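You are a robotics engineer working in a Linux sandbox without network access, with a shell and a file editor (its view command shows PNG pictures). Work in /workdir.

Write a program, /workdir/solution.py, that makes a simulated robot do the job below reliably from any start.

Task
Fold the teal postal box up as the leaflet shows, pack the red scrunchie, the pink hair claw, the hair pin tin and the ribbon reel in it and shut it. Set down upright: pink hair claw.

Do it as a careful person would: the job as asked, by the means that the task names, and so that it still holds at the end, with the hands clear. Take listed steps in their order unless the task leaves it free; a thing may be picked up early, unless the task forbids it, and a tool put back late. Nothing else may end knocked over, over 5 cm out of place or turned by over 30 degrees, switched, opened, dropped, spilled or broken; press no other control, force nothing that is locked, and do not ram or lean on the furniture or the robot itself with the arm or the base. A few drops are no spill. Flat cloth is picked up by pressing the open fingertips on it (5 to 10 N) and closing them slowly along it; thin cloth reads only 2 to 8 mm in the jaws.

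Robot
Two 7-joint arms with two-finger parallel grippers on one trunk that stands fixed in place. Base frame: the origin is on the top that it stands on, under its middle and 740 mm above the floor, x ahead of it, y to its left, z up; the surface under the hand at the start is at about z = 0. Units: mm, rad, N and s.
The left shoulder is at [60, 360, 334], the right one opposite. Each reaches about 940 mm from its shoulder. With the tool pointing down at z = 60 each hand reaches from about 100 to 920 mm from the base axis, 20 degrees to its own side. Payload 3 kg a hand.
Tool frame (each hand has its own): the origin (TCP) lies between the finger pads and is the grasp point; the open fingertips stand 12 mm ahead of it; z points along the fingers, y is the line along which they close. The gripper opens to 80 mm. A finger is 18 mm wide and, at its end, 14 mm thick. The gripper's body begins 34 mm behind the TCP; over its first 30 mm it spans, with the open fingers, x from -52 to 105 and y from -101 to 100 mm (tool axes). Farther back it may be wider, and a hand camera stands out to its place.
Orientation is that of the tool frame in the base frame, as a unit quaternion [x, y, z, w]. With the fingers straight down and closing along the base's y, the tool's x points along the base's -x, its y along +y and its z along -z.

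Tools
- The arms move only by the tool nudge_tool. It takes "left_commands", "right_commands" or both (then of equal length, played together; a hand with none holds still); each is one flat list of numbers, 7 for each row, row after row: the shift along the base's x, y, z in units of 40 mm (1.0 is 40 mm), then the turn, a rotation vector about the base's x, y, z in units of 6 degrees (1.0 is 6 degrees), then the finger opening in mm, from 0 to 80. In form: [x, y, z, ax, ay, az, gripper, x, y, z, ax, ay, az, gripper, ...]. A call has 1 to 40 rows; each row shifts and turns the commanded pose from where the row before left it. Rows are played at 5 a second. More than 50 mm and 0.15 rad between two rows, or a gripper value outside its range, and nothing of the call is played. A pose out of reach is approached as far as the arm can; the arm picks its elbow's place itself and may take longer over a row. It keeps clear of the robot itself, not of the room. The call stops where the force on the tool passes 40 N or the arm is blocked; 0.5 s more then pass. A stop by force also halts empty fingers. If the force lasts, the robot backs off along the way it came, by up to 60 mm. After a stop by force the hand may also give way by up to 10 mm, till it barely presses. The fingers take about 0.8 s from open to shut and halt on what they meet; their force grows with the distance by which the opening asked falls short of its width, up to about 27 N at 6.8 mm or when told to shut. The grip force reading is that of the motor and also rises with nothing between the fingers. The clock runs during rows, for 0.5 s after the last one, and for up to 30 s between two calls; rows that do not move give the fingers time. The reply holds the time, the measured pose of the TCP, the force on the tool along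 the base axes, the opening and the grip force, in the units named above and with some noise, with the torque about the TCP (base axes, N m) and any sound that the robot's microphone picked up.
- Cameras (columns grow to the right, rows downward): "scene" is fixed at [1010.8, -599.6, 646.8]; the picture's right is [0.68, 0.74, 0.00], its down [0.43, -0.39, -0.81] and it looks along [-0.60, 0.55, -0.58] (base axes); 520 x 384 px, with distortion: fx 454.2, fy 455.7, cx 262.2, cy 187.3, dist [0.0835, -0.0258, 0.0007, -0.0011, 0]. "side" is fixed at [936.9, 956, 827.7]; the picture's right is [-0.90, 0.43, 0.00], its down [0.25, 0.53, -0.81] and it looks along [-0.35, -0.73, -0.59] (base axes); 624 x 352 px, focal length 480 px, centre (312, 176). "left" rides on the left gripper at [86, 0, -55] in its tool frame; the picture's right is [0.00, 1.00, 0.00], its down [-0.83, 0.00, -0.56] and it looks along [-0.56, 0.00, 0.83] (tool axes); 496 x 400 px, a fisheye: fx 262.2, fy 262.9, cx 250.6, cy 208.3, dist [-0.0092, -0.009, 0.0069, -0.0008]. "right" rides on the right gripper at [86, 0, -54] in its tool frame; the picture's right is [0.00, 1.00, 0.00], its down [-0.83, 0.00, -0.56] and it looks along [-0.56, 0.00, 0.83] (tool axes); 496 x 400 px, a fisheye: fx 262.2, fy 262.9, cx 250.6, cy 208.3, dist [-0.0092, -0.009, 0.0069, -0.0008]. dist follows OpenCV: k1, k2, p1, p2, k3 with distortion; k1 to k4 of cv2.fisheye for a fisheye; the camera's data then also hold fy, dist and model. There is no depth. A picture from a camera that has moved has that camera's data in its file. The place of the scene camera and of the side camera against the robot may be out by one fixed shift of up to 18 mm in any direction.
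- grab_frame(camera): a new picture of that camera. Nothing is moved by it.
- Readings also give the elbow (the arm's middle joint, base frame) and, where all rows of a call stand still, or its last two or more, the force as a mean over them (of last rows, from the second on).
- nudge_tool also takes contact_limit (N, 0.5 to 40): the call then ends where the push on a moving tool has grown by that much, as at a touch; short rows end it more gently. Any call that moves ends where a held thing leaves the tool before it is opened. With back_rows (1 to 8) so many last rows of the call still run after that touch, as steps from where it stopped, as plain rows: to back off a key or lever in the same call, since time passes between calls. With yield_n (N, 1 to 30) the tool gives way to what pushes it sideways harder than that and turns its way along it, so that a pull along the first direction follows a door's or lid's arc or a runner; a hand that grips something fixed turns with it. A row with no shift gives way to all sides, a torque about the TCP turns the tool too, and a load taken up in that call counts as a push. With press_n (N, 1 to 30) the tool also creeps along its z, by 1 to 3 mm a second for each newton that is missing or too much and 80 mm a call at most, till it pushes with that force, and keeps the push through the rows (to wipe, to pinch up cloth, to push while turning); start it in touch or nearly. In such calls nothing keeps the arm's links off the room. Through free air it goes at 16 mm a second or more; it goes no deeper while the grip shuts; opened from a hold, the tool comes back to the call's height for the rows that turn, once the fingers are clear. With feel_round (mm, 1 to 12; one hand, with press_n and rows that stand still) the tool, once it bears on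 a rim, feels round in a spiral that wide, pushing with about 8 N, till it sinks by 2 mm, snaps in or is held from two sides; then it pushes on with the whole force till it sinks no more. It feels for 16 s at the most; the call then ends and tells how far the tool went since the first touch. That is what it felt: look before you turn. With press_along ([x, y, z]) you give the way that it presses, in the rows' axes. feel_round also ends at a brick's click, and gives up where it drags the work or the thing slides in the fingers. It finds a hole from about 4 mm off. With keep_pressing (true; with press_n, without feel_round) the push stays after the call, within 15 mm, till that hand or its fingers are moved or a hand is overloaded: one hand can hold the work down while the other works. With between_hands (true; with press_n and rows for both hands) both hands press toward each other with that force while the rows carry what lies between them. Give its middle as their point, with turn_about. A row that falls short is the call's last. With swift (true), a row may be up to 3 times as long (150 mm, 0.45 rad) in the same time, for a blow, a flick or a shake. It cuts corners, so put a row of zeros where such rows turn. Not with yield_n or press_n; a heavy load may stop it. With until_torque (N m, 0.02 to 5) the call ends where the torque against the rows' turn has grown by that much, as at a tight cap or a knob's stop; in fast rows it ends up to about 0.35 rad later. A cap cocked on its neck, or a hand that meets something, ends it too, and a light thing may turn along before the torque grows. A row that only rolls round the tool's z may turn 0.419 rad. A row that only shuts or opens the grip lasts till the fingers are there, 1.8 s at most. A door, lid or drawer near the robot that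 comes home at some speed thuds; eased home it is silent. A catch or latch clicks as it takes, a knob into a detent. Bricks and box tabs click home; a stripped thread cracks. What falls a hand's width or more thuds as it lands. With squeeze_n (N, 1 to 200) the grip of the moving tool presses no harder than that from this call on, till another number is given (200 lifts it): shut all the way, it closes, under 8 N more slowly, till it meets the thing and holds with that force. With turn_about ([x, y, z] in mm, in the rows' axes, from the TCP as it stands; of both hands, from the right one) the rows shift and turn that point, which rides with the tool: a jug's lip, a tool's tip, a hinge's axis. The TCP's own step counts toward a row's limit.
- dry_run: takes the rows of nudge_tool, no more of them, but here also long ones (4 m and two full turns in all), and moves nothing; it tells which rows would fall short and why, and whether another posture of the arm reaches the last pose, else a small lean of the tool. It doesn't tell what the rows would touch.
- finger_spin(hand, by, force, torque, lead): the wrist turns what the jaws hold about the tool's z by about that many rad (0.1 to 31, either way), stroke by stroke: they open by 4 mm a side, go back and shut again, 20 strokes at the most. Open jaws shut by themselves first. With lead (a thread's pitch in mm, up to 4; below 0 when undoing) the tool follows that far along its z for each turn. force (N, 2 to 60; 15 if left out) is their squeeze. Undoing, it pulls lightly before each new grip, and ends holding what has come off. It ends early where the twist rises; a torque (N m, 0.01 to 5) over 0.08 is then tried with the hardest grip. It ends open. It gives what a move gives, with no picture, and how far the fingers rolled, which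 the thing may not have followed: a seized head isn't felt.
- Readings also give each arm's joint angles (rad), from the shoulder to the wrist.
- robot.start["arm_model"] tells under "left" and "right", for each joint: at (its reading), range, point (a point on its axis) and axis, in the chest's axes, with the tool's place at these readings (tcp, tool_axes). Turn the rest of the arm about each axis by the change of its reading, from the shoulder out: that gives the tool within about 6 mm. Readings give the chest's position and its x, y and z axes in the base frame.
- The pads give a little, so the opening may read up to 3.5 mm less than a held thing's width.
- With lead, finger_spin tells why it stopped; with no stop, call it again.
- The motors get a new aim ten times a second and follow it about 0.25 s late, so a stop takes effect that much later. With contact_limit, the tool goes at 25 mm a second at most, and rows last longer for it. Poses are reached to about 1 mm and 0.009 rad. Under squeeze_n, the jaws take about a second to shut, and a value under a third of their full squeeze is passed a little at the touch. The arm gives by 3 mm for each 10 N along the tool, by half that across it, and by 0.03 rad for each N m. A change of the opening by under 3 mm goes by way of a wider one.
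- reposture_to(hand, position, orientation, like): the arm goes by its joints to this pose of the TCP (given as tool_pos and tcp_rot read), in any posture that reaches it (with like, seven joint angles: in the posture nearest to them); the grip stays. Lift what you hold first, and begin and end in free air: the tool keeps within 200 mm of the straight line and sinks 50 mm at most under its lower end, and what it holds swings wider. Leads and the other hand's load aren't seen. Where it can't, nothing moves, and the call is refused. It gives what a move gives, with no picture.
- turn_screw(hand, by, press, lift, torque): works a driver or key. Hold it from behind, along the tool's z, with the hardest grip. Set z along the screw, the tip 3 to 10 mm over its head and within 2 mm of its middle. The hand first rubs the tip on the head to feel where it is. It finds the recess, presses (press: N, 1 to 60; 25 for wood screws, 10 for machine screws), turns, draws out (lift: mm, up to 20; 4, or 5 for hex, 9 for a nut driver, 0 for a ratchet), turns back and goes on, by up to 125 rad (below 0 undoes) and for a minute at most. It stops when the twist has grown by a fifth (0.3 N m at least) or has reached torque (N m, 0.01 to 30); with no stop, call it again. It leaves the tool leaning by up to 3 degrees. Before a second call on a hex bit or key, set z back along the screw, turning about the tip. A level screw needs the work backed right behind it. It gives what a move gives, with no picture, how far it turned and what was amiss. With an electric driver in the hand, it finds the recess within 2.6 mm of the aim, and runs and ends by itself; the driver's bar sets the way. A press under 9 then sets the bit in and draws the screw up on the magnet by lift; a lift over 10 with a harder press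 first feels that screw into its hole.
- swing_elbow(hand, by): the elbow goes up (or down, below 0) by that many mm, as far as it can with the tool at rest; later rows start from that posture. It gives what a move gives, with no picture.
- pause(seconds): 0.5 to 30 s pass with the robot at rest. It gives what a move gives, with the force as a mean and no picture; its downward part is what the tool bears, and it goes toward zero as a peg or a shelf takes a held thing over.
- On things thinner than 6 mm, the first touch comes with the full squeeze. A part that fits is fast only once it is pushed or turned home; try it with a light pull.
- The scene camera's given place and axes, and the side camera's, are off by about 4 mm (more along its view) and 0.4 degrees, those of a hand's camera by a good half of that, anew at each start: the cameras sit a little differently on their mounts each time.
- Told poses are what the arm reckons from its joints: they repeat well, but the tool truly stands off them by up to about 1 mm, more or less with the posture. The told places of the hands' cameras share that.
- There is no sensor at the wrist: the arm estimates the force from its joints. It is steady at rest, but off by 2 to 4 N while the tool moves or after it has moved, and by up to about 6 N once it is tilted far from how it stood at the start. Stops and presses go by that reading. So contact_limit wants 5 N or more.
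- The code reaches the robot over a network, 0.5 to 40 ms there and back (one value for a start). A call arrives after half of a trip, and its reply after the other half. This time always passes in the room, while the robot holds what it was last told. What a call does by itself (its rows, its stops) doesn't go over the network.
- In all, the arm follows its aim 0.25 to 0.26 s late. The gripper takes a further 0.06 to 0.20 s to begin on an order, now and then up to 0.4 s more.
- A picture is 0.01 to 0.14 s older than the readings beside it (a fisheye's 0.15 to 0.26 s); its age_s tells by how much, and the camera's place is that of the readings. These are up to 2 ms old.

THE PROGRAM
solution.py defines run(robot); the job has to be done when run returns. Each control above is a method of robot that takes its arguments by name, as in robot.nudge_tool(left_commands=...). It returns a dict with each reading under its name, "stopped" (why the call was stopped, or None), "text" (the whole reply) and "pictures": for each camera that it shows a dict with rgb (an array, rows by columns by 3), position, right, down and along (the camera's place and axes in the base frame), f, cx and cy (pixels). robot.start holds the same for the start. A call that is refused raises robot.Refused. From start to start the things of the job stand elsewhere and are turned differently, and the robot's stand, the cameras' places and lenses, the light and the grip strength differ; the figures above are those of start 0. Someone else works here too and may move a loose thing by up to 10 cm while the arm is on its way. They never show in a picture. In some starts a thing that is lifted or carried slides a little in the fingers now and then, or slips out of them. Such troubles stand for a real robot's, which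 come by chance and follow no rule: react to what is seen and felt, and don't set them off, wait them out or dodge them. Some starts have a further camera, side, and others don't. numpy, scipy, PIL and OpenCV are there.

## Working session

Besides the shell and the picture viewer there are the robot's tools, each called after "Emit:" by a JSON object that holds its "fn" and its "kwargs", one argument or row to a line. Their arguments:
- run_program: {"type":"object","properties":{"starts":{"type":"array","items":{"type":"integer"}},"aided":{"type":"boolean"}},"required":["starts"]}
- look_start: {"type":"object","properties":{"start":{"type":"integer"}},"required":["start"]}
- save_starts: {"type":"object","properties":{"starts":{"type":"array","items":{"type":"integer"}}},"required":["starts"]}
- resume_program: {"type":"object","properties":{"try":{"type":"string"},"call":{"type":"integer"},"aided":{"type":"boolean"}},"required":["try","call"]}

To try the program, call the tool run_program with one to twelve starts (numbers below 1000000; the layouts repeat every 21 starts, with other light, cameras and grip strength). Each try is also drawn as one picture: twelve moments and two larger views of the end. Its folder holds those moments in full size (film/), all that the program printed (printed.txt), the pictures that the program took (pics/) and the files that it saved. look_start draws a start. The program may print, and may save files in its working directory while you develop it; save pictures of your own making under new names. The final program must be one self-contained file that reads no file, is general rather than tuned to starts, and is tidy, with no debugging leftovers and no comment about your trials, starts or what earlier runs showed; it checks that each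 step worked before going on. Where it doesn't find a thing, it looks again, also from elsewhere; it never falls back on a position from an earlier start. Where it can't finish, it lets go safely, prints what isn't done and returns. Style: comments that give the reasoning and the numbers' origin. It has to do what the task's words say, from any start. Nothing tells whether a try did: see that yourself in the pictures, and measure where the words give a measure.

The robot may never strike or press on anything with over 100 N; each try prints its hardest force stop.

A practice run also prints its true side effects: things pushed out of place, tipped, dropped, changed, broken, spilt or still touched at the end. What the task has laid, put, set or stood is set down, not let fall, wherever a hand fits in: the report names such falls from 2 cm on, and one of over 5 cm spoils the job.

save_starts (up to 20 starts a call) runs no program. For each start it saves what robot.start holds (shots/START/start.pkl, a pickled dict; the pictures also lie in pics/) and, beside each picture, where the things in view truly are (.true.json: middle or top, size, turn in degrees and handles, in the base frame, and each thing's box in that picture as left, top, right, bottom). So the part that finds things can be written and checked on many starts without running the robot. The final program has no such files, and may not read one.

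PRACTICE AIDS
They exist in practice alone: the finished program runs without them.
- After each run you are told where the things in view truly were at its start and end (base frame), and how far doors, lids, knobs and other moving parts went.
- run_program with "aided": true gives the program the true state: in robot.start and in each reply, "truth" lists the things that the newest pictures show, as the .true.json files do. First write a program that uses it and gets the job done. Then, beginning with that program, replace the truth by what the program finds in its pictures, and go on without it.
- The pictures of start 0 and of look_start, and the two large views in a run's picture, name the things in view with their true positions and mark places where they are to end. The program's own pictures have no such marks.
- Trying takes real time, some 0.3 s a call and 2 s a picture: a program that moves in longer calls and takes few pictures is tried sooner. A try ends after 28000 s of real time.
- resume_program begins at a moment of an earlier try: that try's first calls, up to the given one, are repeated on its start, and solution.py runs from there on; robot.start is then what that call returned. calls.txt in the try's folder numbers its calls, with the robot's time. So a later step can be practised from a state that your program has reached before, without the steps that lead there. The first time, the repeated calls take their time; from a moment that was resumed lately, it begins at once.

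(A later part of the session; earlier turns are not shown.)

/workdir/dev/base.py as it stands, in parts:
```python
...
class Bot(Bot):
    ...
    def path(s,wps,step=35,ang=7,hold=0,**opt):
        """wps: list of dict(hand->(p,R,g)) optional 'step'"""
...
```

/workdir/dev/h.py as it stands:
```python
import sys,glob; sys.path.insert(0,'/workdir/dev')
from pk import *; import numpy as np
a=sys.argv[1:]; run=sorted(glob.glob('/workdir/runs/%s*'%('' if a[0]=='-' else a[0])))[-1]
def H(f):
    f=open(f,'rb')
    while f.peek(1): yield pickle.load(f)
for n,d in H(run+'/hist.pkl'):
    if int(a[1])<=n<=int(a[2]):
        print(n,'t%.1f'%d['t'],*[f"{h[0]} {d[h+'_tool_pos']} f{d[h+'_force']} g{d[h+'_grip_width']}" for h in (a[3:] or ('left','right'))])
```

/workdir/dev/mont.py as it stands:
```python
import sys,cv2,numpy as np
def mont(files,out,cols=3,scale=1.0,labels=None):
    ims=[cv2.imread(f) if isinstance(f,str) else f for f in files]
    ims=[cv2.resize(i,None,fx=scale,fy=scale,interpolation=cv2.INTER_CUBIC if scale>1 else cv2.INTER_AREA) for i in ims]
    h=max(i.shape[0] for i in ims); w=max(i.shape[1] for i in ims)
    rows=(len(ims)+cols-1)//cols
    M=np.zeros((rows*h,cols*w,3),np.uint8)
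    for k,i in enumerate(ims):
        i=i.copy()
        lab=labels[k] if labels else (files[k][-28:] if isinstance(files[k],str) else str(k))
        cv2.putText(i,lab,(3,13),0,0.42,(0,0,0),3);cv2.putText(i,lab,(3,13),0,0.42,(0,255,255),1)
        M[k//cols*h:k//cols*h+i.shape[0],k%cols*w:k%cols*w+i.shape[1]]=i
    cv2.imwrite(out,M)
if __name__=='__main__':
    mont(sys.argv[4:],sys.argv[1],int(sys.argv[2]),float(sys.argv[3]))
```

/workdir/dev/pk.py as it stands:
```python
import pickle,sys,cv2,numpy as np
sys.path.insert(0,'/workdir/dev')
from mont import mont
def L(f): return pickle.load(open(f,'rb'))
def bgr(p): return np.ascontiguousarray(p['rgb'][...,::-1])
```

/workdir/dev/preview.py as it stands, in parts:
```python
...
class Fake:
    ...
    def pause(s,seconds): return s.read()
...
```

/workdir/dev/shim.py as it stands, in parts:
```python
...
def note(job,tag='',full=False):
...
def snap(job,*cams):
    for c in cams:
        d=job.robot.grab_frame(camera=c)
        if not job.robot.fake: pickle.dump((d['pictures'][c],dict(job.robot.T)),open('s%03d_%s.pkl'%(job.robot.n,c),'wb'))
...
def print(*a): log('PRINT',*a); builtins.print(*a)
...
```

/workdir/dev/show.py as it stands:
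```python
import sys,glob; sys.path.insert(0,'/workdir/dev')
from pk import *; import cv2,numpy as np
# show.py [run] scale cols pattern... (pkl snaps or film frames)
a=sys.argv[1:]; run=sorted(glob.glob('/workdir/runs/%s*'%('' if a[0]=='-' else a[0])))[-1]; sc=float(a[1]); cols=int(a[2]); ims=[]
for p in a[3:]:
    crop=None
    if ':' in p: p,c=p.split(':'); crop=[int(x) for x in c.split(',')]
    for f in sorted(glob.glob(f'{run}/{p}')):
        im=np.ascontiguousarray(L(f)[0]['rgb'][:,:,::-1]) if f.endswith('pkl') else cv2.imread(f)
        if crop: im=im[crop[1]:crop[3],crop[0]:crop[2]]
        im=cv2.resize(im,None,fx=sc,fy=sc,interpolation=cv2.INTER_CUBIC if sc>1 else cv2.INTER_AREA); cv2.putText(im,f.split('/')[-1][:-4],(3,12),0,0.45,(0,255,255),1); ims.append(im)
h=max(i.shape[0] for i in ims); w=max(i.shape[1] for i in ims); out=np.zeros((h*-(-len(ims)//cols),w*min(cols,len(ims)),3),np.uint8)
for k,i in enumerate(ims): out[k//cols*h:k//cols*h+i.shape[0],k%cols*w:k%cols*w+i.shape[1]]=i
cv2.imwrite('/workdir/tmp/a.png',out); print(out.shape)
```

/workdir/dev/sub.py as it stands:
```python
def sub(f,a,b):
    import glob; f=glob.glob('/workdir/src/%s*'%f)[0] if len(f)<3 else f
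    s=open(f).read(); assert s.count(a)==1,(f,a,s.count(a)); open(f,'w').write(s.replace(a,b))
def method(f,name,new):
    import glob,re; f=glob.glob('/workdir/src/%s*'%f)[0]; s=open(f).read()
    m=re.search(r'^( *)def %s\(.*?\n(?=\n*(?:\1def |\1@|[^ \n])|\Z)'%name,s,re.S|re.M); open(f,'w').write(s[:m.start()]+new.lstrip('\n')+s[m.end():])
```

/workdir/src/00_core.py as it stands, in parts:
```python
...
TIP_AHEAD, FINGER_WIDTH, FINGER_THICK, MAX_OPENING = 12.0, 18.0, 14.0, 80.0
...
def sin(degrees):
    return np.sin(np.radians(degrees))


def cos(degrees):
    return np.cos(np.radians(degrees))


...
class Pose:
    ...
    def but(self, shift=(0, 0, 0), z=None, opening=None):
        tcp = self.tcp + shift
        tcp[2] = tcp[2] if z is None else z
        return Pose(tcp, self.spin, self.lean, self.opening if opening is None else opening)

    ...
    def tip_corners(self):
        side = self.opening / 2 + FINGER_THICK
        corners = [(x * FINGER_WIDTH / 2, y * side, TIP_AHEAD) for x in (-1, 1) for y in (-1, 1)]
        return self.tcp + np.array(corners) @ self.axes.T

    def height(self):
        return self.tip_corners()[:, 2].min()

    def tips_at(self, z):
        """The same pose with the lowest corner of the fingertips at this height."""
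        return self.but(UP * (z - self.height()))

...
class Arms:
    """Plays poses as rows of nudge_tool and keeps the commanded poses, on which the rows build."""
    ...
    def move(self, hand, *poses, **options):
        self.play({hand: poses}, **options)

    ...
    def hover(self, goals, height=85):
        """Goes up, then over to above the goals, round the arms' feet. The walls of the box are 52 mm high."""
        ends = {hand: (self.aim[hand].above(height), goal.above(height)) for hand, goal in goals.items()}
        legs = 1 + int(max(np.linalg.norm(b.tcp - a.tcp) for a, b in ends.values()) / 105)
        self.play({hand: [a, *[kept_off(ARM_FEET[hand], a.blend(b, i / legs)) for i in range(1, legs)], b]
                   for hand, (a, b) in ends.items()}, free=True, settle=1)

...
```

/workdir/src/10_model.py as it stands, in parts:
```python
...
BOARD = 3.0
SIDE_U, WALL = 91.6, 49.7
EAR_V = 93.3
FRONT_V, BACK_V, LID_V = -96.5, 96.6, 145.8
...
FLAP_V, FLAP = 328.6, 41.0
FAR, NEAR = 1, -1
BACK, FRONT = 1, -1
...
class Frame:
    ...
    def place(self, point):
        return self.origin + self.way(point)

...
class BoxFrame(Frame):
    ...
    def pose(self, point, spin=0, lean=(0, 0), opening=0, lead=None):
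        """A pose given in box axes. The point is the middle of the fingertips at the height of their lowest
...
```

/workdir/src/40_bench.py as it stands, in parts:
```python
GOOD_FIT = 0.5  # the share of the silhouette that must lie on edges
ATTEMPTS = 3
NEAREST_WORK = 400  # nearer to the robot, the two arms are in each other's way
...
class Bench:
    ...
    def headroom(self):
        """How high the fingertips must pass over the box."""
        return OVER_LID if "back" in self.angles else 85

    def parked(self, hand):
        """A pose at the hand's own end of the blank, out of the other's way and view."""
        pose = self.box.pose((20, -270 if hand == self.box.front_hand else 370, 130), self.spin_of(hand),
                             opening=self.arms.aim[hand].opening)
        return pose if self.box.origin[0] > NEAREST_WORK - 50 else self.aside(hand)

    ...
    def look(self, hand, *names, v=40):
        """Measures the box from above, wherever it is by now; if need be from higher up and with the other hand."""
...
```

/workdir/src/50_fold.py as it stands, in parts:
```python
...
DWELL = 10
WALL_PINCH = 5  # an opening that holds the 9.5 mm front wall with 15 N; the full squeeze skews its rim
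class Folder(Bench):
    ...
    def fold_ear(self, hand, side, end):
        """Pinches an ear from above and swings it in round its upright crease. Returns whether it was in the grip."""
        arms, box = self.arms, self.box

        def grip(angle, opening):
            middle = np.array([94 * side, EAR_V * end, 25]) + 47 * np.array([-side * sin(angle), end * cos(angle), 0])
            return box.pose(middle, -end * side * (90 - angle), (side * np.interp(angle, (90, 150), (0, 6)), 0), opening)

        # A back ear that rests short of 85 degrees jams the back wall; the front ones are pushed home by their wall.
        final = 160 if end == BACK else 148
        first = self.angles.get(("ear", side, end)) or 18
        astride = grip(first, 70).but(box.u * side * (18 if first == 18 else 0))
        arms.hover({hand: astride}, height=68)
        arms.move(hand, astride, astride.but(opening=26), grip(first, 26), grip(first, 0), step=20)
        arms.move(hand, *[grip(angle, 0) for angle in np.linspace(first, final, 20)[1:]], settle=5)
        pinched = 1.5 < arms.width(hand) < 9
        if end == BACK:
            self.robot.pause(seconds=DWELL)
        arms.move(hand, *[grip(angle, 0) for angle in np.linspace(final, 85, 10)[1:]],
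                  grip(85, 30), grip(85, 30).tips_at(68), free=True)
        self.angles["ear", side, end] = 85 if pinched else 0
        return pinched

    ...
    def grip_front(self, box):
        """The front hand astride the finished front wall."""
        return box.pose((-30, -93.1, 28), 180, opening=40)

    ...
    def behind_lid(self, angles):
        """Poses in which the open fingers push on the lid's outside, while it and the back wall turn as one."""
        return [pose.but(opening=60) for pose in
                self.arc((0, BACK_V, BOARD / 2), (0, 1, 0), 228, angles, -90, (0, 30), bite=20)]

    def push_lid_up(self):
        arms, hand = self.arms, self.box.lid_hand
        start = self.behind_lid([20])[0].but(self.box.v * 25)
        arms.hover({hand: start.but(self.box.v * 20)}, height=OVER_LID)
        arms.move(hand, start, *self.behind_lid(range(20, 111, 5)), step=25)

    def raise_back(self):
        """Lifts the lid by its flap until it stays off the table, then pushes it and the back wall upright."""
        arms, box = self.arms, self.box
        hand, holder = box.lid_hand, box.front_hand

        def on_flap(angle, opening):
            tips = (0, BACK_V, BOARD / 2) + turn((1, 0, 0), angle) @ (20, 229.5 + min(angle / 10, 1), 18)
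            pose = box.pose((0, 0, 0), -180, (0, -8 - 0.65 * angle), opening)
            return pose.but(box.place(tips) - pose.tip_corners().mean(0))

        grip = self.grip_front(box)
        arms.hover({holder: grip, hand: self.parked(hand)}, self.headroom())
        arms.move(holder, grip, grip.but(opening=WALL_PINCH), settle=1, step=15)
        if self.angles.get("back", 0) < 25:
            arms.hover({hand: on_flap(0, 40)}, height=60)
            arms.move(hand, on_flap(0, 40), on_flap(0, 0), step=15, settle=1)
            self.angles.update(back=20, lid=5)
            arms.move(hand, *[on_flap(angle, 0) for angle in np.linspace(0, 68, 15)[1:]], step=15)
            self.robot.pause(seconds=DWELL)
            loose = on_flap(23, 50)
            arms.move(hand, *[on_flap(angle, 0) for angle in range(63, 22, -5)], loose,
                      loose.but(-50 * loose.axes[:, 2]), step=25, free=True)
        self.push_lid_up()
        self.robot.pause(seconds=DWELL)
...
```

```bash
cd /workdir && python3 dev/h.py 084_start13 275 287; python3 dev/h.py 082_start0 274 286;  ls runs/084_start13/film runs/084_start11/film | tr '\n' ' '; sed -n 275,310p runs/084_start13/calls.txt | tr '\n' ';'
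```

```text
275 t586.8 l [563.8, 339.1, 141.5] f[1.4, -1.3, 0.8] g80.1 r [491.4, -120.1, 96.4] f[1.2, -1.4, 0.7] g39.6
276 t589.8 l [563.8, 339.2, 141.4] f[1.5, -1.4, 0.8] g80.1 r [490.3, -121.2, 40.1] f[-0.7, -0.3, 1.0] g9.3
277 t593.3 l [562.0, 293.7, 77.1] f[-0.3, -0.4, -0.2] g39.9 r [490.3, -121.1, 40.1] f[-0.7, -0.8, 1.4] g9.3
278 t596.0 l [562.2, 294.4, 30.9] f[1.4, 0.3, 0.3] g2.7 r [490.2, -121.5, 40.1] f[-1.6, -1.6, 1.1] g9.6
279 t602.1 l [553.3, 126.2, 227.9] f[1.1, -0.8, -2.4] g2.7 r [490.1, -121.2, 40.3] f[-3.2, -1.1, 0.8] g9.6
280 t612.6 l [553.5, 126.7, 228.6] f[0.0, -2.0, -2.1] g2.7 r [490.2, -121.2, 40.3] f[-3.3, -0.7, 1.0] g9.6
281 t616.2 l [559.8, 246.8, 164.2] f[0.2, -1.2, -1.8] g50.1 r [490.4, -120.9, 40.4] f[-2.1, -0.1, 0.1] g9.3
282 t620.7 l [543.7, 331.5, 260.0] f[2.8, -0.3, -0.1] g60.3 r [490.4, -120.8, 40.4] f[-3.0, 0.1, 0.6] g9.3
283 t626.6 l [528.2, 11.3, 205.1] f[3.6, 5.4, 5.4] g60.3 r [490.2, -121.8, 40.1] f[-2.0, -2.9, 1.5] g9.3
284 t637.1 l [527.6, 11.3, 203.9] f[2.6, 1.9, 5.0] g60.3 r [490.4, -120.9, 40.0] f[-2.5, -1.7, 1.1] g9.3
285 t641.6 l [564.2, 338.6, 141.3] f[0.8, -1.9, -0.2] g60.3 r [490.5, -120.7, 40.2] f[-1.3, -2.0, -0.1] g9.3
286 t643.3 l [564.2, 339.1, 141.1] f[0.8, -1.7, -0.1] g60.3 r [490.3, -120.8, 92.1] f[-0.3, -1.0, -0.3] g30.3
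287 t645.9 l [564.2, 339.7, 257.5] f[0.9, -1.5, -0.7] g60.3 r [524.4, 10.7, 264.1] f[-0.4, -1.7, 1.8] g79.5
274 t589.4 l [517.7, 329.2, 141.4] f[-0.7, 1.6, 0.2] g79.6 r [506.3, -136.6, 96.5] f[1.1, 0.3, -0.7] g39.8
275 t591.9 l [517.7, 329.0, 141.6] f[-0.4, 2.3, -0.5] g79.6 r [505.2, -137.8, 40.6] f[-0.1, 0.7, 0.9] g9.4
276 t595.4 l [523.1, 281.2, 76.7] f[0.2, 0.7, -2.6] g39.6 r [505.1, -137.8, 40.6] f[-0.2, 0.9, 1.1] g9.4
277 t597.9 l [522.3, 283.8, 32.0] f[1.0, 1.4, 0.7] g2.8 r [505.1, -138.0, 40.7] f[-0.4, 0.1, 0.9] g9.4
278 t604.1 l [535.8, 116.7, 229.6] f[0.4, 2.8, 0.0] g2.8 r [505.1, -138.2, 40.5] f[-0.1, -0.4, -0.7] g9.4
279 t614.6 l [535.6, 116.7, 229.5] f[-0.3, 2.4, -0.2] g2.8 r [505.1, -138.3, 40.6] f[-0.2, -0.3, -0.7] g9.4
280 t617.9 l [525.9, 236.8, 165.2] f[-2.7, -0.4, -2.1] g50.4 r [505.6, -137.7, 40.5] f[0.5, 1.6, 0.4] g9.4
281 t622.4 l [499.0, 317.6, 260.7] f[-0.2, 0.1, -1.0] g60.3 r [505.7, -137.3, 40.6] f[-0.2, 1.3, -1.6] g9.4
282 t628.4 l [525.0, -1.4, 203.0] f[1.3, 3.0, 0.4] g60.3 r [505.7, -137.5, 40.6] f[-0.3, -0.2, -0.7] g9.4
283 t638.9 l [524.9, -1.1, 203.1] f[0.7, 2.4, 0.6] g60.3 r [505.7, -137.5, 40.6] f[-0.1, 0.3, 1.5] g9.2
284 t643.4 l [519.2, 328.7, 142.1] f[-0.5, 2.6, 0.1] g60.3 r [505.7, -137.4, 40.6] f[0.4, 1.8, 1.1] g9.2
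285 t645.1 l [519.4, 328.9, 141.8] f[0.6, 2.9, -0.4] g60.3 r [505.9, -137.6, 92.6] f[1.4, 0.5, 0.8] g30.4
286 t647.6 l [518.7, 328.2, 256.4] f[-0.6, 1.7, -0.1] g60.3 r [521.7, -2.7, 262.8] f[2.2, 0.0, 1.6] g80.0
runs/084_start11/film: 00_0s.png 01_41s.png 02_68s.png 03_106s.png 04_139s.png 05_201s.png 06_255s.png 07_366s.png 08_456s.png 09_633s.png 10_743s.png 11_828s.png  runs/084_start13/film: 00_0s.png 01_27s.png 02_65s.png 03_89s.png 04_120s.png 05_178s.png 06_232s.png 07_330s.png 08_414s.png 09_520s.png 10_722s.png 11_727s.png 275 586.8 s nudge_tool;276 589.8 s nudge_tool;277 593.3 s nudge_tool;278 596.0 s nudge_tool;279 602.1 s nudge_tool;280 612.6 s pause;281 616.2 s nudge_tool;282 620.7 s nudge_tool;283 626.6 s nudge_tool;284 637.1 s pause;285 641.6 s nudge_tool;286 643.3 s nudge_tool;287 645.9 s nudge_tool;288 645.9 s grab_frame;289 648.1 s nudge_tool;290 653.3 s nudge_tool;291 657.0 s nudge_tool;292 658.1 s nudge_tool;293 659.8 s nudge_tool;294 661.7 s nudge_tool;295 664.6 s nudge_tool;296 664.7 s grab_frame;297 667.1 s nudge_tool;298 671.8 s nudge_tool;299 673.9 s nudge_tool;300 676.0 s nudge_tool;301 682.1 s nudge_tool;302 692.6 s pause;303 696.3 s nudge_tool;304 700.8 s nudge_tool;305 706.7 s nudge_tool;306 717.3 s pause;307 721.8 s nudge_tool;308 723.7 s nudge_tool;309 726.2 s nudge_tool;310 726.2 s grab_frame;
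```

```bash
cd /workdir && cat > tmp/trace <<'E'
    job.robot.strict=False; _p=Arms.play
    def pl(s,*x,**k):
        _p(s,*x,**k); snap(job,'scene'); note(job,'',True)
    Arms.play=pl
E
(python3 dev/state 084_start11 285; cat tmp/trace; cat <<'E'
    job.look(K,'flap',v=200); job.raise_back()
E
) | sh dev/mk
```

```text
(no output)
```

Emit:
{"fn": "resume_program", "kwargs": {
  "try": "084_start11",
  "call": 286,
  "aided": true
}}

```text
start 11: the program ran to its end; ended at 701 s after 29 calls; force stops 2, the hardest at 42 N; side effects: none; picture: runs/085_start11/film.png
truly, at the start (base frame, mm): teal postal box middle [503.0, 98.0, 2.0], turned 25.0 degrees; red scrunchie middle [484.0, -251.0, 14.0], its own corners [[504.0, -271.0, 14.0], [506.0, -235.0, 13.0], [463.0, -231.0, 13.0], [459.0, -264.0, 14.0]], 71% lying open; teal postal box inside top [502.0, 100.0, 3.0], turned 25.0 degrees; pink hair claw middle [472.0, -332.0, 19.0], turned 82.0 degrees; hair pin tin middle [383.0, -319.0, 14.0], turned 82.0 degrees; ribbon reel middle [395.0, -238.0, 15.0], turned 82.0 degrees; teal postal box front wall middle [555.0, -11.0, 2.0], turned to -0.0 degrees (shut 90.0, open 0.0); teal postal box wall top middle [567.0, -36.0, 2.0], turned to -0.0 degrees (shut 90.0, open 0.0); teal postal box right front ear middle [660.0, 37.0, 2.0], turned to -0.0 degrees (shut 90.0, open 0.0); teal postal box right side middle [608.0, 148.0, 2.0], turned to 0.0 degrees (shut 90.0, open 0.0); teal postal box inner wall middle [578.0, -61.0, 2.0], turned to 0.0 degrees (shut 90.0, open 0.0); teal postal box left front ear middle [450.0, -62.0, 2.0], turned to -0.0 degrees (shut 90.0, open 0.0); teal postal box left side middle [398.0, 49.0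, 2.0], turned to 0.0 degrees (shut 90.0, open 0.0); teal postal box back wall middle [451.0, 208.0, 2.0], turned to -0.0 degrees (shut 90.0, open 0.0); teal postal box right back ear middle [556.0, 257.0, 2.0], turned to 0.0 degrees (shut 90.0, open 0.0); teal postal box left back ear middle [346.0, 158.0, 2.0], turned to 0.0 degrees (shut 90.0, open 0.0)
truly, at the end (base frame, mm): teal postal box middle [526.0, -31.0, 2.0], turned 3.0 degrees; red scrunchie middle [484.0, -251.0, 14.0], its own corners [[504.0, -271.0, 14.0], [506.0, -235.0, 13.0], [463.0, -231.0, 13.0], [459.0, -264.0, 14.0]], 71% lying open; teal postal box inside top [526.0, -29.0, 3.0], turned 3.0 degrees; pink hair claw middle [472.0, -332.0, 19.0], turned 82.0 degrees; hair pin tin middle [383.0, -319.0, 14.0], turned 82.0 degrees; ribbon reel middle [395.0, -238.0, 15.0], turned 82.0 degrees; teal postal box lid flap middle [512.0, 286.0, 92.0], turned to 64.0 degrees (shut 90.0, open 0.0); teal postal box left back ear middle [458.0, 61.0, 26.0], turned to 86.1 degrees (shut 90.0, open 0.0); teal postal box wall top middle [530.0, -124.0, 51.0], turned to 89.4 degrees (shut 90.0, open 0.0); teal postal box right back ear middle [586.0, 70.0, 26.0], turned to 80.6 degrees (shut 90.0, open 0.0); teal postal box right lid wing middle [602.0, 199.0, 57.0], turned to 92.5 degrees (shut 90.0, open 0.0); teal postal box left side middle [434.0, -35.0, 26.0], turned to 90.3 degrees (shut 90.0, open 0.0); teal postal box right side middle [617.0, -27.0, 26.0], turned to 89.2 degrees (shut 90.0, open 0.0); teal postal box lid middle [515.0, 199.0, 38.0], turned to 18.8 degrees (shut 90.0, open 0.0); teal postal box left lid wing middle [430.0, 192.0, 57.0], turned to 94.3 degrees (shut 90.0, open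 0.0); teal postal box inner wall middle [530.0, -121.0, 26.0], turned to 89.7 degrees (shut 90.0, open 0.0)
truly, parts that move: teal postal box front wall turns from 90 (shut) to 0 (open) degrees: -0 at the start, -1.4 to 90.5 on the way, 89.4 at the end; teal postal box wall top turns from 90 (shut) to 0 (open) degrees: -0 at the start, -0.4 to 97.5 on the way, 89.4 at the end; teal postal box right front ear turns from 90 (shut) to 0 (open) degrees: -0 at the start, -14.5 to 147.7 on the way, 89.6 at the end; teal postal box right side turns from 90 (shut) to 0 (open) degrees: 0 at the start, 0 to 141.5 on the way, 89.2 at the end; teal postal box inner wall turns from 90 (shut) to 0 (open) degrees: 0 at the start, 0 to 108.2 on the way, 89.7 at the end; teal postal box left front ear turns from 90 (shut) to 0 (open) degrees: -0 at the start, -0.7 to 147.9 on the way, 89.6 at the end; teal postal box left side turns from 90 (shut) to 0 (open) degrees: 0 at the start, 0 to 138.6 on the way, 90.3 at the end; teal postal box back wall turns from 90 (shut) to 0 (open) degrees: -0 at the start, -2.1 to 0.4 on the way, -0.1 at the end
```

```bash
cd /workdir && sh dev/log - 60; python3 dev/show.py - 1 4 's*scene*'
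```

```text
== 085_start11
#2 t636  box 526 -27 2.2 LFE90 RFE90 RBE80 FW89 WT90 IW89 BW0 LID0 LW94 RW92 |F 23 -270 129.9 f -1 -1 -1 g80 |K -0 201 252.3 f 3 1 -0 g80
  elbow 3 left [-0.4 -0.   0.9] [-0.4 -0.   0.9 -0.2] 1.2s
#4 t637 look:run 0.85 box 526 -31 2.5 err -0.6 -3.6 0.3 flap 74 
#6 t641  box 526 -27 2.5 LS90 RS89 LFE90 RFE90 RBE80 FW89 WT90 IW89 BW0 LID0 LW94 RW92 FL79 |F -29 -96 85.2 f -1 -2 1 g40 |K 19 367 130.0 f 2 0 1 g80
#8 t644  box 526 -31 2.6 LS90 RS89 LFE90 RFE90 RBE80 FW90 WT90 IW90 BW0 LID0 LW94 RW92 FL79 |F -30 -94 27.4 f -1 -2 1 g9 |K 20 370 130.1 f 1 1 1 g80
#10 t648  box 526 -31 2.6 LS90 RS89 LFE90 RFE90 RBE80 FW90 WT90 IW90 BW0 LID-0 LW94 RW92 FL79 |F -30 -94 27.4 f -1 -1 -0 g9 |K 21 326 65.4 f 2 1 1 g40
#12 t650  box 526 -31 2.6 LS90 RS89 LFE90 RFE90 RBE80 FW90 WT90 IW90 BW0 LID-0 LW94 RW92 FL98 |F -30 -94 27.4 f -1 -2 -1 g9 |K 21 326 19.2 f 2 1 1 g2
#14 t657  box 526 -29 2.8 TILT3 LS90 RS89 LFE90 RFE90 RBE80 FW90 WT90 IW90 BW24 LID55 LW94 RW92 FL64 |F -30 -95 27.6 f -1 -1 1 g9 |K 21 165 221.4 f 3 4 -1 g2
#17 t671  box 526 -31 2.6 LS90 RS89 LFE90 RFE90 RBE80 FW90 WT90 IW90 BW5 LID23 LW94 RW92 FL80 |F -30 -94 27.5 f -1 0 1 g9 |K 21 282 153.9 f 2 2 -0 g50
#19 t675  box 526 -31 2.6 LS90 RS89 LFE90 RFE90 LBE86 RBE80 FW90 WT90 IW90 BW5 LID23 LW94 RW92 FL80 |F -30 -94 27.4 f -1 -1 0 g9 |K 1 355 249.4 f -1 -2 2 g60
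#21 t681  box 526 -31 2.6 LS90 RS89 LFE90 RFE90 LBE86 RBE81 FW90 WT90 IW90 BW5 LID23 LW94 RW92 FL80 |F -30 -94 27.5 f -0 -1 0 g9 |K 0 34 192.8 f -1 -0 1 g60
#24 t696  box 526 -31 2.6 LS90 RS89 LFE90 RFE90 LBE86 RBE81 FW90 WT90 IW90 BW2 LID19 LW94 RW92 FL64 |F -30 -94 27.4 f 0 -1 -0 g9 |K 22 370 130.4 f 0 -1 -0 g60
#26 t698  box 526 -31 2.6 LS90 RS89 LFE90 RFE90 LBE86 RBE81 FW89 WT89 IW90 BW2 LID19 LW94 RW92 FL64 |F -30 -94 80.1 f -1 -1 -1 g30 |K 22 370 130.2 f 1 -1 0 g60
#28 t701  box 526 -31 2.6 LS90 RS89 LFE90 RFE90 LBE86 RBE81 FW89 WT89 IW90 BW2 LID19 LW94 RW92 FL64 |F 0 40 250.8 f -2 -1 0 g80 |K 20 370 244.8 f 2 0 0 g60
#29 t701 look:raise_back 0.77 box 526 -33 3.2 err -0.1 -2.4 0.6 back 8/2 
(1152, 2080, 3)
```

View /workdir/tmp/a.png

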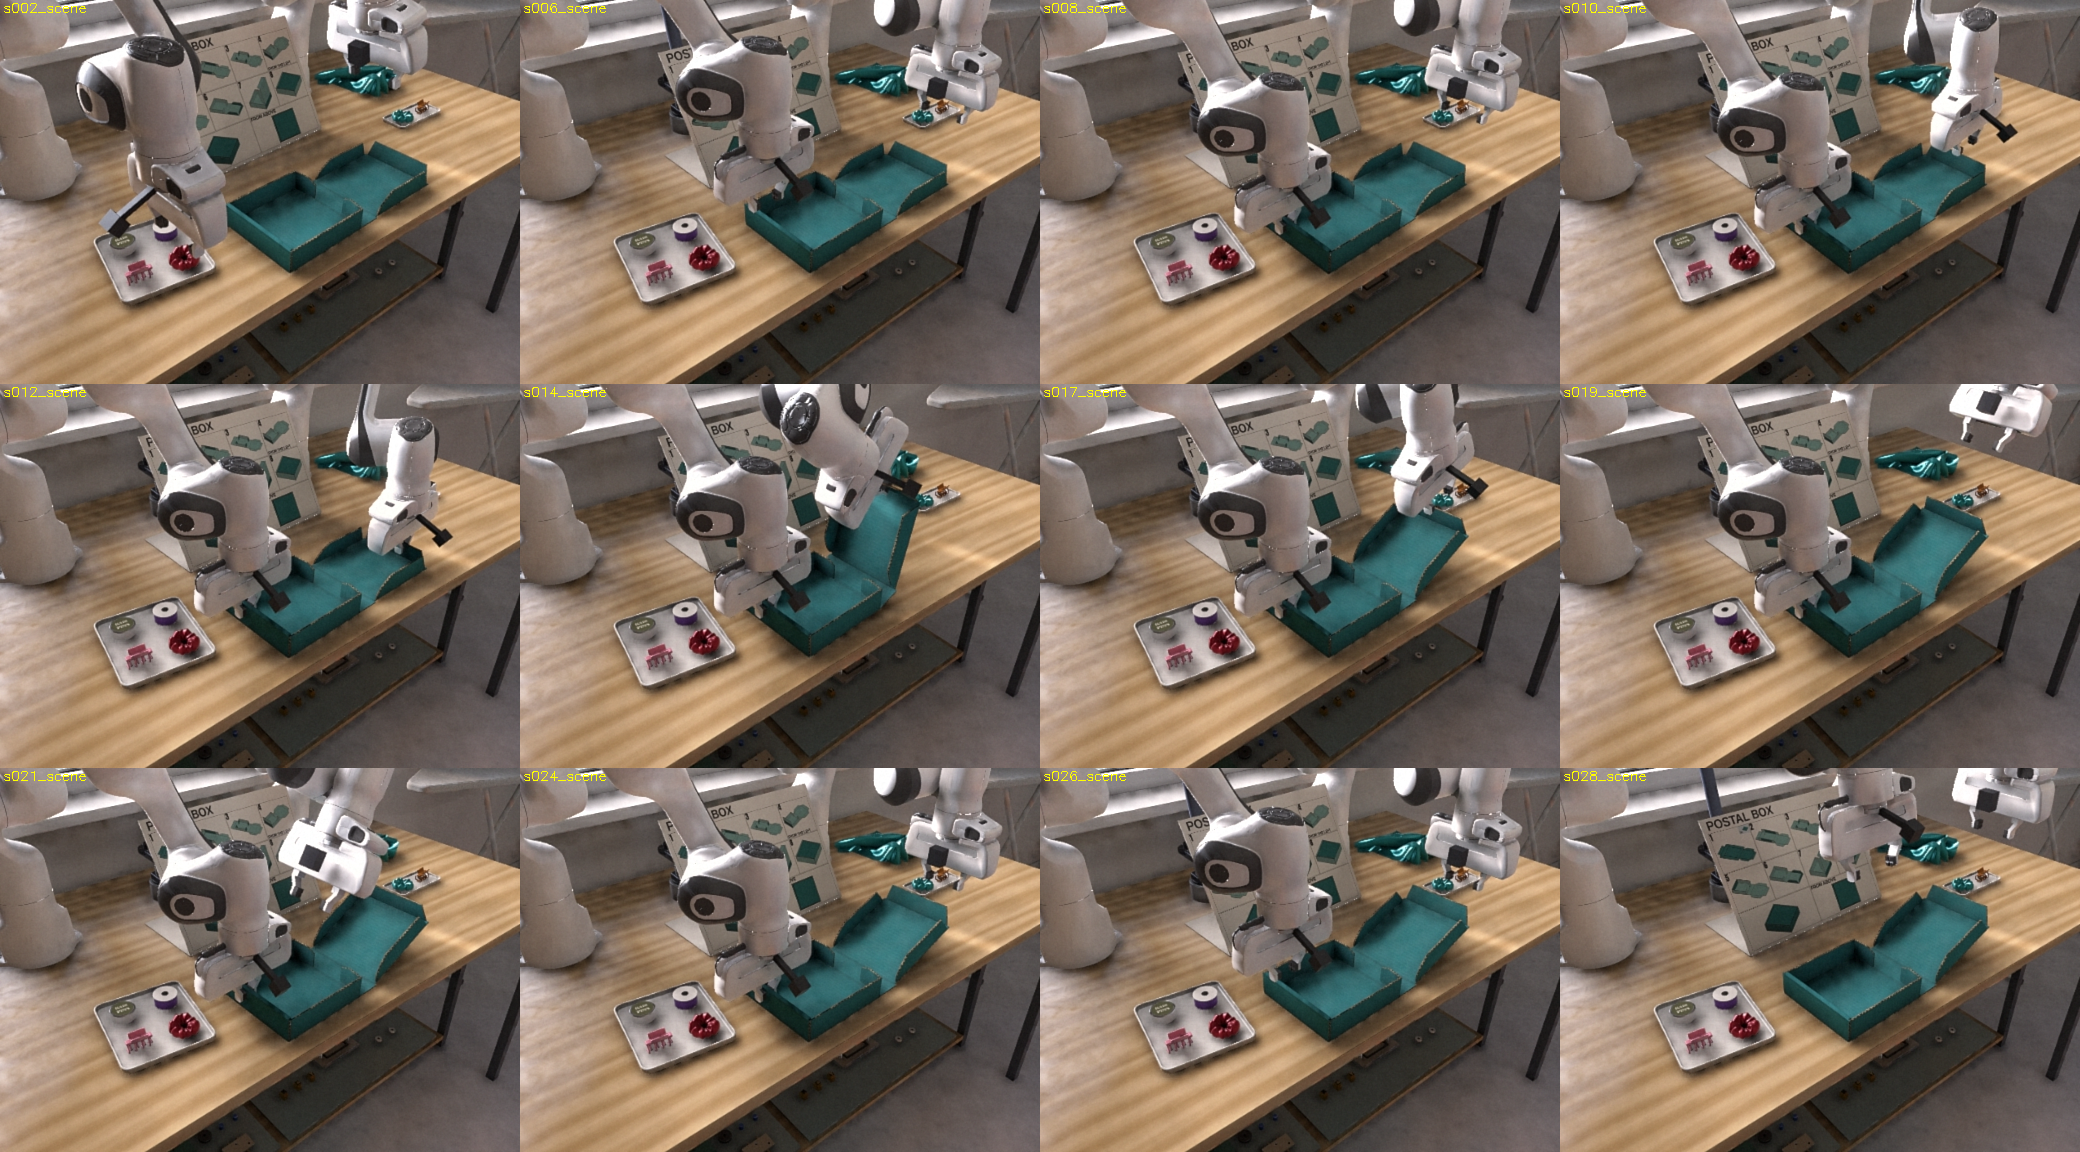

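```bash
cd /workdir && python3 - <<'E'
import sys; sys.path.insert(0,'dev')
from sub import *
sub('50','''        # A back ear that rests short of 85 degrees jams the back wall; the front ones are pushed home by their wall.
        final = 160 if end == BACK else 148
''','''        final = 148  # then the inner finger meets the side wall
''')
sub('50','''    def raise_back(self):
''','''    def crimp_ear(self, side):
        """Squeezes a back ear against its side wall. One that rests short of 88 degrees jams the back wall."""
        arms, hand = self.arms, self.box.lid_hand

        def jaws(angle, play):
            # The outer finger runs along the side wall, the inner one round the crease, 38 mm from it.
            inner, outer = SIDE_U - BOARD / 2 - 38 * sin(angle), SIDE_U + BOARD / 2 + play
            return self.box.pose((side * (inner + outer) / 2, EAR_V + FINGER_WIDTH / 2 + 38 * cos(angle), 22), -90,
                                 opening=outer - inner)

        arms.hover({hand: jaws(55, 8)}, height=68)
        arms.move(hand, *[jaws(angle, 8) for angle in range(55, 150, 10)], jaws(155, 4), jaws(165, 0), step=15, settle=10)
        arms.move(hand, *[jaws(angle, 8) for angle in range(155, 70, -10)], jaws(75, 8).tips_at(68), free=True)
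        self.angles["ear", side, BACK] = 93

    def raise_back(self):
''')
sub('50','''            arms.hover({hand: on_flap(0, 40)}, height=60)
''','''            for side in (NEAR, FAR):
                self.crimp_ear(side)
            arms.hover({hand: on_flap(0, 40)}, height=60)
''')
E
(python3 dev/state 084_start11 285; cat tmp/trace; cat <<'E'
    job.look(K,'flap',v=200); job.raise_back()
E
) | sed 's/note(job,.., *True)/note(job)/' | sh dev/mk
```

```text
(no output)
```

Emit:
{"fn": "resume_program", "kwargs": {
  "try": "084_start11",
  "call": 286,
  "aided": true
}}

```text
start 11: the program ran to its end; ended at 724 s after 41 calls; force stops 0; side effects: none; picture: runs/086_start11/film.png
truly, at the start (base frame, mm): teal postal box middle [503.0, 98.0, 2.0], turned 25.0 degrees; red scrunchie middle [484.0, -251.0, 14.0], its own corners [[504.0, -271.0, 14.0], [506.0, -235.0, 13.0], [463.0, -231.0, 13.0], [459.0, -264.0, 14.0]], 71% lying open; teal postal box inside top [502.0, 100.0, 3.0], turned 25.0 degrees; pink hair claw middle [472.0, -332.0, 19.0], turned 82.0 degrees; hair pin tin middle [383.0, -319.0, 14.0], turned 82.0 degrees; ribbon reel middle [395.0, -238.0, 15.0], turned 82.0 degrees; teal postal box front wall middle [555.0, -11.0, 2.0], turned to -0.0 degrees (shut 90.0, open 0.0); teal postal box wall top middle [567.0, -36.0, 2.0], turned to -0.0 degrees (shut 90.0, open 0.0); teal postal box right front ear middle [660.0, 37.0, 2.0], turned to -0.0 degrees (shut 90.0, open 0.0); teal postal box right side middle [608.0, 148.0, 2.0], turned to 0.0 degrees (shut 90.0, open 0.0); teal postal box inner wall middle [578.0, -61.0, 2.0], turned to 0.0 degrees (shut 90.0, open 0.0); teal postal box left front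 ear middle [450.0, -62.0, 2.0], turned to -0.0 degrees (shut 90.0, open 0.0); teal postal box left side middle [398.0, 49.0, 2.0], turned to 0.0 degrees (shut 90.0, open 0.0); teal postal box back wall middle [451.0, 208.0, 2.0], turned to -0.0 degrees (shut 90.0, open 0.0); teal postal box right back ear middle [556.0, 257.0, 2.0], turned to 0.0 degrees (shut 90.0, open 0.0); teal postal box left back ear middle [346.0, 158.0, 2.0], turned to 0.0 degrees (shut 90.0, open 0.0)
truly, at the end (base frame, mm): teal postal box middle [526.0, -30.0, 2.0], turned 3.0 degrees; red scrunchie middle [484.0, -251.0, 14.0], its own corners [[504.0, -271.0, 14.0], [506.0, -235.0, 13.0], [463.0, -231.0, 13.0], [459.0, -264.0, 14.0]], 71% lying open; teal postal box inside top [525.0, -29.0, 3.0], turned 3.0 degrees; pink hair claw middle [472.0, -332.0, 19.0], turned 82.0 degrees; hair pin tin middle [383.0, -319.0, 14.0], turned 82.0 degrees; ribbon reel middle [395.0, -238.0, 15.0], turned 82.0 degrees; teal postal box lid flap middle [515.0, 199.0, 194.0], turned to 79.5 degrees (shut 90.0, open 0.0); teal postal box left lid wing middle [432.0, 141.0, 120.0], turned to 94.3 degrees (shut 90.0, open 0.0); teal postal box right lid wing middle [604.0, 149.0, 120.0], turned to 92.5 degrees (shut 90.0, open 0.0); teal postal box lid middle [517.0, 159.0, 106.0], turned to 15.8 degrees (shut 90.0, open 0.0); teal postal box left back ear middle [458.0, 57.0, 26.0], turned to 95.5 degrees (shut 90.0, open 0.0); teal postal box right back ear middle [586.0, 63.0, 26.0], turned to 95.6 degrees (shut 90.0, open 0.0); teal postal box wall top middle [530.0, -124.0, 51.0], turned to 89.5 degrees (shut 90.0, open 0.0); teal postal box left side middle [434.0, -34.0, 26.0], turned to 90.5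 degrees (shut 90.0, open 0.0); teal postal box right side middle [617.0, -26.0, 26.0], turned to 90.0 degrees (shut 90.0, open 0.0); teal postal box back wall middle [520.0, 86.0, 17.0], turned to 38.1 degrees (shut 90.0, open 0.0)
truly, parts that move: teal postal box front wall turns from 90 (shut) to 0 (open) degrees: -0 at the start, -0 to 89.6 on the way, 89.4 at the end; teal postal box wall top turns from 90 (shut) to 0 (open) degrees: -0 at the start, -0 to 90.5 on the way, 89.5 at the end; teal postal box right front ear turns from 90 (shut) to 0 (open) degrees: -0 at the start, -0 to -0 on the way, -0 at the end; teal postal box right side turns from 90 (shut) to 0 (open) degrees: 0 at the start, 0 to 90.1 on the way, 90 at the end; teal postal box inner wall turns from 90 (shut) to 0 (open) degrees: 0 at the start, 0 to 90.2 on the way, 89.7 at the end; teal postal box left front ear turns from 90 (shut) to 0 (open) degrees: -0 at the start, -0 to -0 on the way, -0 at the end; teal postal box left side turns from 90 (shut) to 0 (open) degrees: 0 at the start, 0 to 90.6 on the way, 90.5 at the end; teal postal box back wall turns from 90 (shut) to 0 (open) degrees: -0 at the start, -0 to 38.1 on the way, 38.1 at the end
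```

```bash
cd /workdir && sh dev/log - 60
```

```text
== 086_start11
#2 t636  box 526 -27 2.3 LBE86 RBE80 FW89 WT90 IW89 LW94 RW92 |F 23 -270 129.8 f -1 -1 -1 g80 |K 0 201 252.1 f 3 1 -0 g80
  elbow 3 left [-0.4 -0.   0.9] [-0.4 -0.   0.9 -0.2] 1.2s
#4 t637 look:run 0.85 box 526 -31 2.6 err -0.2 -3.3 0.2 flap 74 
#6 t641  box 526 -27 2.5 LS90 RS89 FL79 |F -29 -96 84.7 f -1 -2 1 g40 |K 19 367 130.1 f 2 -0 1 g80
#8 t644  box 526 -30 2.5 IW90 |F -30 -94 28.2 f -0 -1 1 g9 |K 20 370 130.1 f 1 0 1 g80
#10 t647  box 526 -30 2.6  |F -30 -93 28.2 f -2 -1 0 g9 |K -80 124 67.7 f 2 2 0 g42
#12 t653  box 526 -30 2.4 LBE165 |F -30 -94 28.1 f -2 -1 -2 g9 |K -86 65 22.2 f 2 2 0 g13
#14 t656  box 526 -30 2.5 LBE96 |F -30 -94 28.2 f -1 -2 -1 g9 |K -76 113 68.1 f 1 1 0 g47
#16 t658  box 526 -30 2.6  |F -30 -94 28.2 f -1 -1 0 g9 |K 81 123 68.1 f 1 1 1 g42
#18 t664  box 525 -30 2.6 RBE166 |F -30 -94 28.1 f -1 -3 -0 g9 |K 86 65 22.4 f 2 2 0 g13
#20 t667  box 526 -30 2.5 RBE96 |F -30 -94 28.1 f -1 -1 -0 g9 |K 77 111 68.5 f 1 1 -0 g48
#22 t671  box 526 -30 2.6  |F -30 -94 28.1 f -1 -0 -0 g9 |K 21 326 64.5 f 2 -1 0 g40
#24 t673  box 525 -31 2.6 FL98 |F -30 -93 28.1 f -2 -1 0 g9 |K 21 326 18.3 f 2 3 2 g2
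#26 t680  box 526 -30 2.3 BW41 LID35 FL67 |F -30 -94 28.2 f -1 -2 0 g9 |K 19 167 220.7 f 4 5 2 g2
#29 t694  box 525 -30 2.6 BW11 LID14 FL80 |F -30 -94 28.1 f -1 -2 1 g9 |K 20 282 153.1 f 3 2 -1 g50
#31 t698  box 526 -30 2.6  |F -30 -94 28.1 f 1 -2 -1 g9 |K 1 355 249.1 f -2 -3 1 g60
#33 t704  box 526 -30 2.3 BW83 LID35 |F -30 -94 28.1 f -1 -2 -1 g9 |K -1 34 192.9 f -1 0 1 g60
#36 t720  box 526 -30 2.6 BW38 LID16 |F -30 -94 28.1 f -1 -1 0 g9 |K 20 370 129.7 f 1 -2 0 g60
#38 t721  box 526 -30 2.6 WT90 |F -30 -94 80.2 f 0 -1 -1 g30 |K 20 370 129.6 f 1 -1 0 g60
#40 t724  box 526 -30 2.6  |F 1 40 252.0 f -1 -1 0 g80 |K 21 370 244.6 f 2 1 1 g60
#41 t724 look:raise_back 0.83 box 527 -32 2.6 err 0.9 -2.1 -0.0 back 37/38 
```

```bash
cd /workdir && python3 dev/h.py 084_start13 290 293;  python3 dev/h.py 084_start13 298 307; grep -A3 "#288" runs/084_start13/log.txt; grep "#310" runs/084_start13/log.txt; python3 - <<'E'
import sys; sys.path.insert(0,'dev')
from pk import *; import glob
for n in (274,288,296,310):
    T=L(glob.glob('runs/084_start13/s%d*'%n)[0])[1]; print(n,{k:T[k]['now'] for k in('left back ear','right back ear','back wall','lid','lid flap','left side','right side')})
E
```

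```text
290 t653.3 l [566.1, 337.1, 257.0] f[1.2, -0.3, -0.3] g60.3 r [492.4, -122.2, 40.6] f[-0.3, -1.9, 0.7] g9.3
291 t657.0 l [567.5, 304.0, 81.4] f[7.6, 25.1, 12.0] g36.6 r [491.9, -130.3, 40.4] f[-4.7, -21.6, 3.9] g9.6
292 t658.1 l [566.8, 307.5, 60.7] f[3.4, 4.6, 1.9] g33.9 r [491.0, -136.1, 40.3] f[-1.7, -7.7, 2.7] g9.6
293 t659.8 l [566.4, 305.7, 117.0] f[0.8, -0.9, -1.2] g48.0 r [491.2, -133.5, 40.5] f[-0.5, -0.9, 0.4] g9.6
298 t671.8 l [558.8, 325.3, 257.7] f[2.3, -0.5, 0.6] g48.0 r [491.9, -135.0, 39.8] f[-0.8, 1.3, 1.2] g9.3
299 t673.9 l [556.9, 280.4, 76.1] f[1.3, 2.1, 1.3] g39.6 r [492.3, -136.5, 39.9] f[-1.6, -3.5, 1.3] g9.3
300 t676.0 l [557.6, 278.3, 32.5] f[1.8, -0.6, 1.4] g0.0 r [492.0, -134.8, 39.7] f[-0.6, 0.9, 1.6] g9.3
301 t682.1 l [550.6, 111.1, 229.0] f[-0.1, -0.1, -0.4] g0.0 r [491.9, -134.9, 39.8] f[-1.4, -0.5, 0.0] g9.3
302 t692.6 l [550.7, 111.3, 229.2] f[0.0, -0.5, -0.9] g0.0 r [491.9, -134.9, 39.7] f[-1.4, -0.7, -0.1] g9.3
303 t696.3 l [555.3, 232.2, 165.7] f[-0.3, -1.4, -1.5] g49.5 r [491.9, -134.9, 39.7] f[-1.8, -0.5, -0.1] g9.3
304 t700.8 l [539.2, 316.6, 259.0] f[2.5, 1.6, 1.5] g59.7 r [491.9, -134.9, 39.8] f[-2.3, 0.5, -0.8] g9.3
305 t706.7 l [526.0, -4.6, 203.1] f[2.9, 2.3, 1.2] g59.7 r [491.9, -134.9, 39.8] f[0.0, 0.2, 0.2] g9.3
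306 t717.3 l [526.1, -4.3, 203.1] f[2.7, 1.0, 1.8] g59.7 r [491.9, -134.9, 39.7] f[-0.1, -0.4, 0.9] g9.3
307 t721.8 l [559.0, 324.4, 142.9] f[-0.1, -1.5, -1.3] g59.7 r [491.9, -134.9, 39.7] f[0.0, -0.8, 0.4] g9.3
#288 t646 look:raise_back 0.90 box 527 -31 -2.9 err 1.5 -2.4 -0.1 back 12/3 
  STOP 292 stopped in row 3 (left hand): the force on the tool passed its limit at 45 N 
PRINT raising the back wall: stopped in row 3 (left hand): the force on the tool passed its limit at 45 N (the readings are from after the stop); the commanded pose is now the measured one
#296 t665 look:insist 0.80 box 525 -44 -2.2 err 1.4 -3.1 0.4  
#310 t726 look:raise_back 0.84 box 523 -45 -1.4 err 0.9 -2.7 0.5 back 0/3 
274 {'left back ear': 85.4, 'right back ear': 82.7, 'back wall': np.float64(0.0), 'lid': 0.1, 'lid flap': 79.3, 'left side': 90.6, 'right side': 89.2}
288 {'left back ear': 90.2, 'right back ear': 88.6, 'back wall': np.float64(3.4866640920101246), 'lid': 34.3, 'lid flap': 79.6, 'left side': 90.4, 'right side': 89.2}
296 {'left back ear': 90.1, 'right back ear': 88.5, 'back wall': 2.9, 'lid': 26.4, 'lid flap': 79.6, 'left side': 90.4, 'right side': 89.2}
310 {'left back ear': 89.9, 'right back ear': 88.3, 'back wall': np.float64(3.477773145314972), 'lid': 12.7, 'lid flap': 84.4, 'left side': 90.3, 'right side': 89.1}
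```

```bash
cd /workdir && python3 - <<'E'
import sys; sys.path.insert(0,'dev')
from sub import *
sub('50','jaws(155, 4), jaws(165, 0)','jaws(155, 4), jaws(162, 0)')
sub('40','ATTEMPTS = 3','ATTEMPTS = 6')
method('50','raise_back','''
    def raise_back(self):
        """Lifts the lid by its flap until it stays off the table, then pushes it and the back wall upright."""
        arms, box = self.arms, self.box
        hand, holder = box.lid_hand, box.front_hand

        def on_flap(angle, opening):
            # The lid and the wall are drawn straight; with slack, the lid's crease would bend instead of the wall's.
            pose = box.pose((0, 0, 0), -180, (0, -8 - 0.65 * angle), opening)
            crease = (20, BACK_V, BOARD / 2) + (FLAP_V - BACK_V - 1) * np.array([0, cos(angle), sin(angle)])
            return pose.but(box.place(crease) - 16 * pose.axes[:, 2] - pose.tip_corners().mean(0))

        grip = self.grip_front(box)
        arms.hover({holder: grip, hand: self.parked(hand)}, self.headroom())
        arms.move(holder, grip, grip.but(opening=WALL_PINCH), settle=1, step=15)
        if "back" not in self.angles:
            for side in (NEAR, FAR):
                self.crimp_ear(side)
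            self.angles.update(back=0, lid=0)
        slope = self.angles["back"] + 0.8 * self.angles["lid"]
        if slope < 22:
            arms.hover({hand: on_flap(slope, 50)}, height=on_flap(slope, 50).height() + 45)
            arms.move(hand, on_flap(slope, 50), on_flap(slope, 0), step=15, settle=1)
            self.angles.update(back=15, lid=8)
            arms.move(hand, *[on_flap(angle, 0) for angle in np.linspace(slope, 68, 15)[1:]], step=15)
            self.robot.pause(seconds=DWELL)
            loose = on_flap(23, 50)
            arms.move(hand, *[on_flap(angle, 0) for angle in range(63, 22, -5)], loose,
                      loose.but(-50 * loose.axes[:, 2]), step=25, free=True)
        self.push_lid_up()
        self.angles.update(back=40, lid=15)
        self.robot.pause(seconds=DWELL)
        # The lid is let sink back again: upright it would be in the way of the hand that packs.
        arms.move(hand, *self.behind_lid(range(105, 34, -5)), self.parked(hand), step=25, free=True)
        loose = arms.aim[holder].but(opening=30)
        arms.move(holder, loose, loose.tips_at(80), step=15, free=True)
        self.look(holder, "back")
        return self.angles["back"] > 25
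''')
E
sh dev/mk < tmp/body; time ARMS=15 J3=0.4 python3 dev/preview.py 5 8 19 19,430,-60,25,1 8,450,60,-25,1 16
```

```text
multiprocessing.pool.RemoteTraceback: 
"""
Traceback (most recent call last):
  File "/workdir/dev/preview.py", line 80, in preview
    f.nudge_tool=nudge; ns['run'](f); o=[]
                        ~~~~~~~~~^^^
  File "solution.py", line 1580, in run
    job.insist(*s)
    ~~~~~~~~~~^^^^
  File "solution.py", line 779, in insist
    if step(*arguments):
       ~~~~^^^^^^^^^^^^
  File "solution.py", line 1270, in shut
    return self.is_shut()
           ~~~~~~~~~~~~^^
  File "solution.py", line 1278, in is_shut
    if search_angle(behind, self.box, shut, "lid", range(0, 91, 2)) > 45:
       ~~~~~~~~~~~~^^^^^^^^^^^^^^^^^^^^^^^^^^^^^^^^^^^^^^^^^^^^^^^^
  File "solution.py", line 1571, in search_angle
    r=_sa(v,b,A,name,ch)
  File "solution.py", line 444, in search_angle
    evidence = view.evidence()
               ^^^^^^^^^^^^^
AttributeError: 'NoneType' object has no attribute 'evidence'
"""

The above exception was the direct cause of the following exception:

Traceback (most recent call last):
  File "/workdir/dev/preview.py", line 84, in <module>
    for r in mp.Pool(2).imap(preview,sys.argv[1:]): print(r)
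             ~~~~~~~~~~~~~~~^^^^^^^^^^^^^^^^^^^^^^
AttributeError: 'NoneType' object has no attribute 'evidence'

real	0m7.266s
user	0m13.767s
sys	0m0.136s
```

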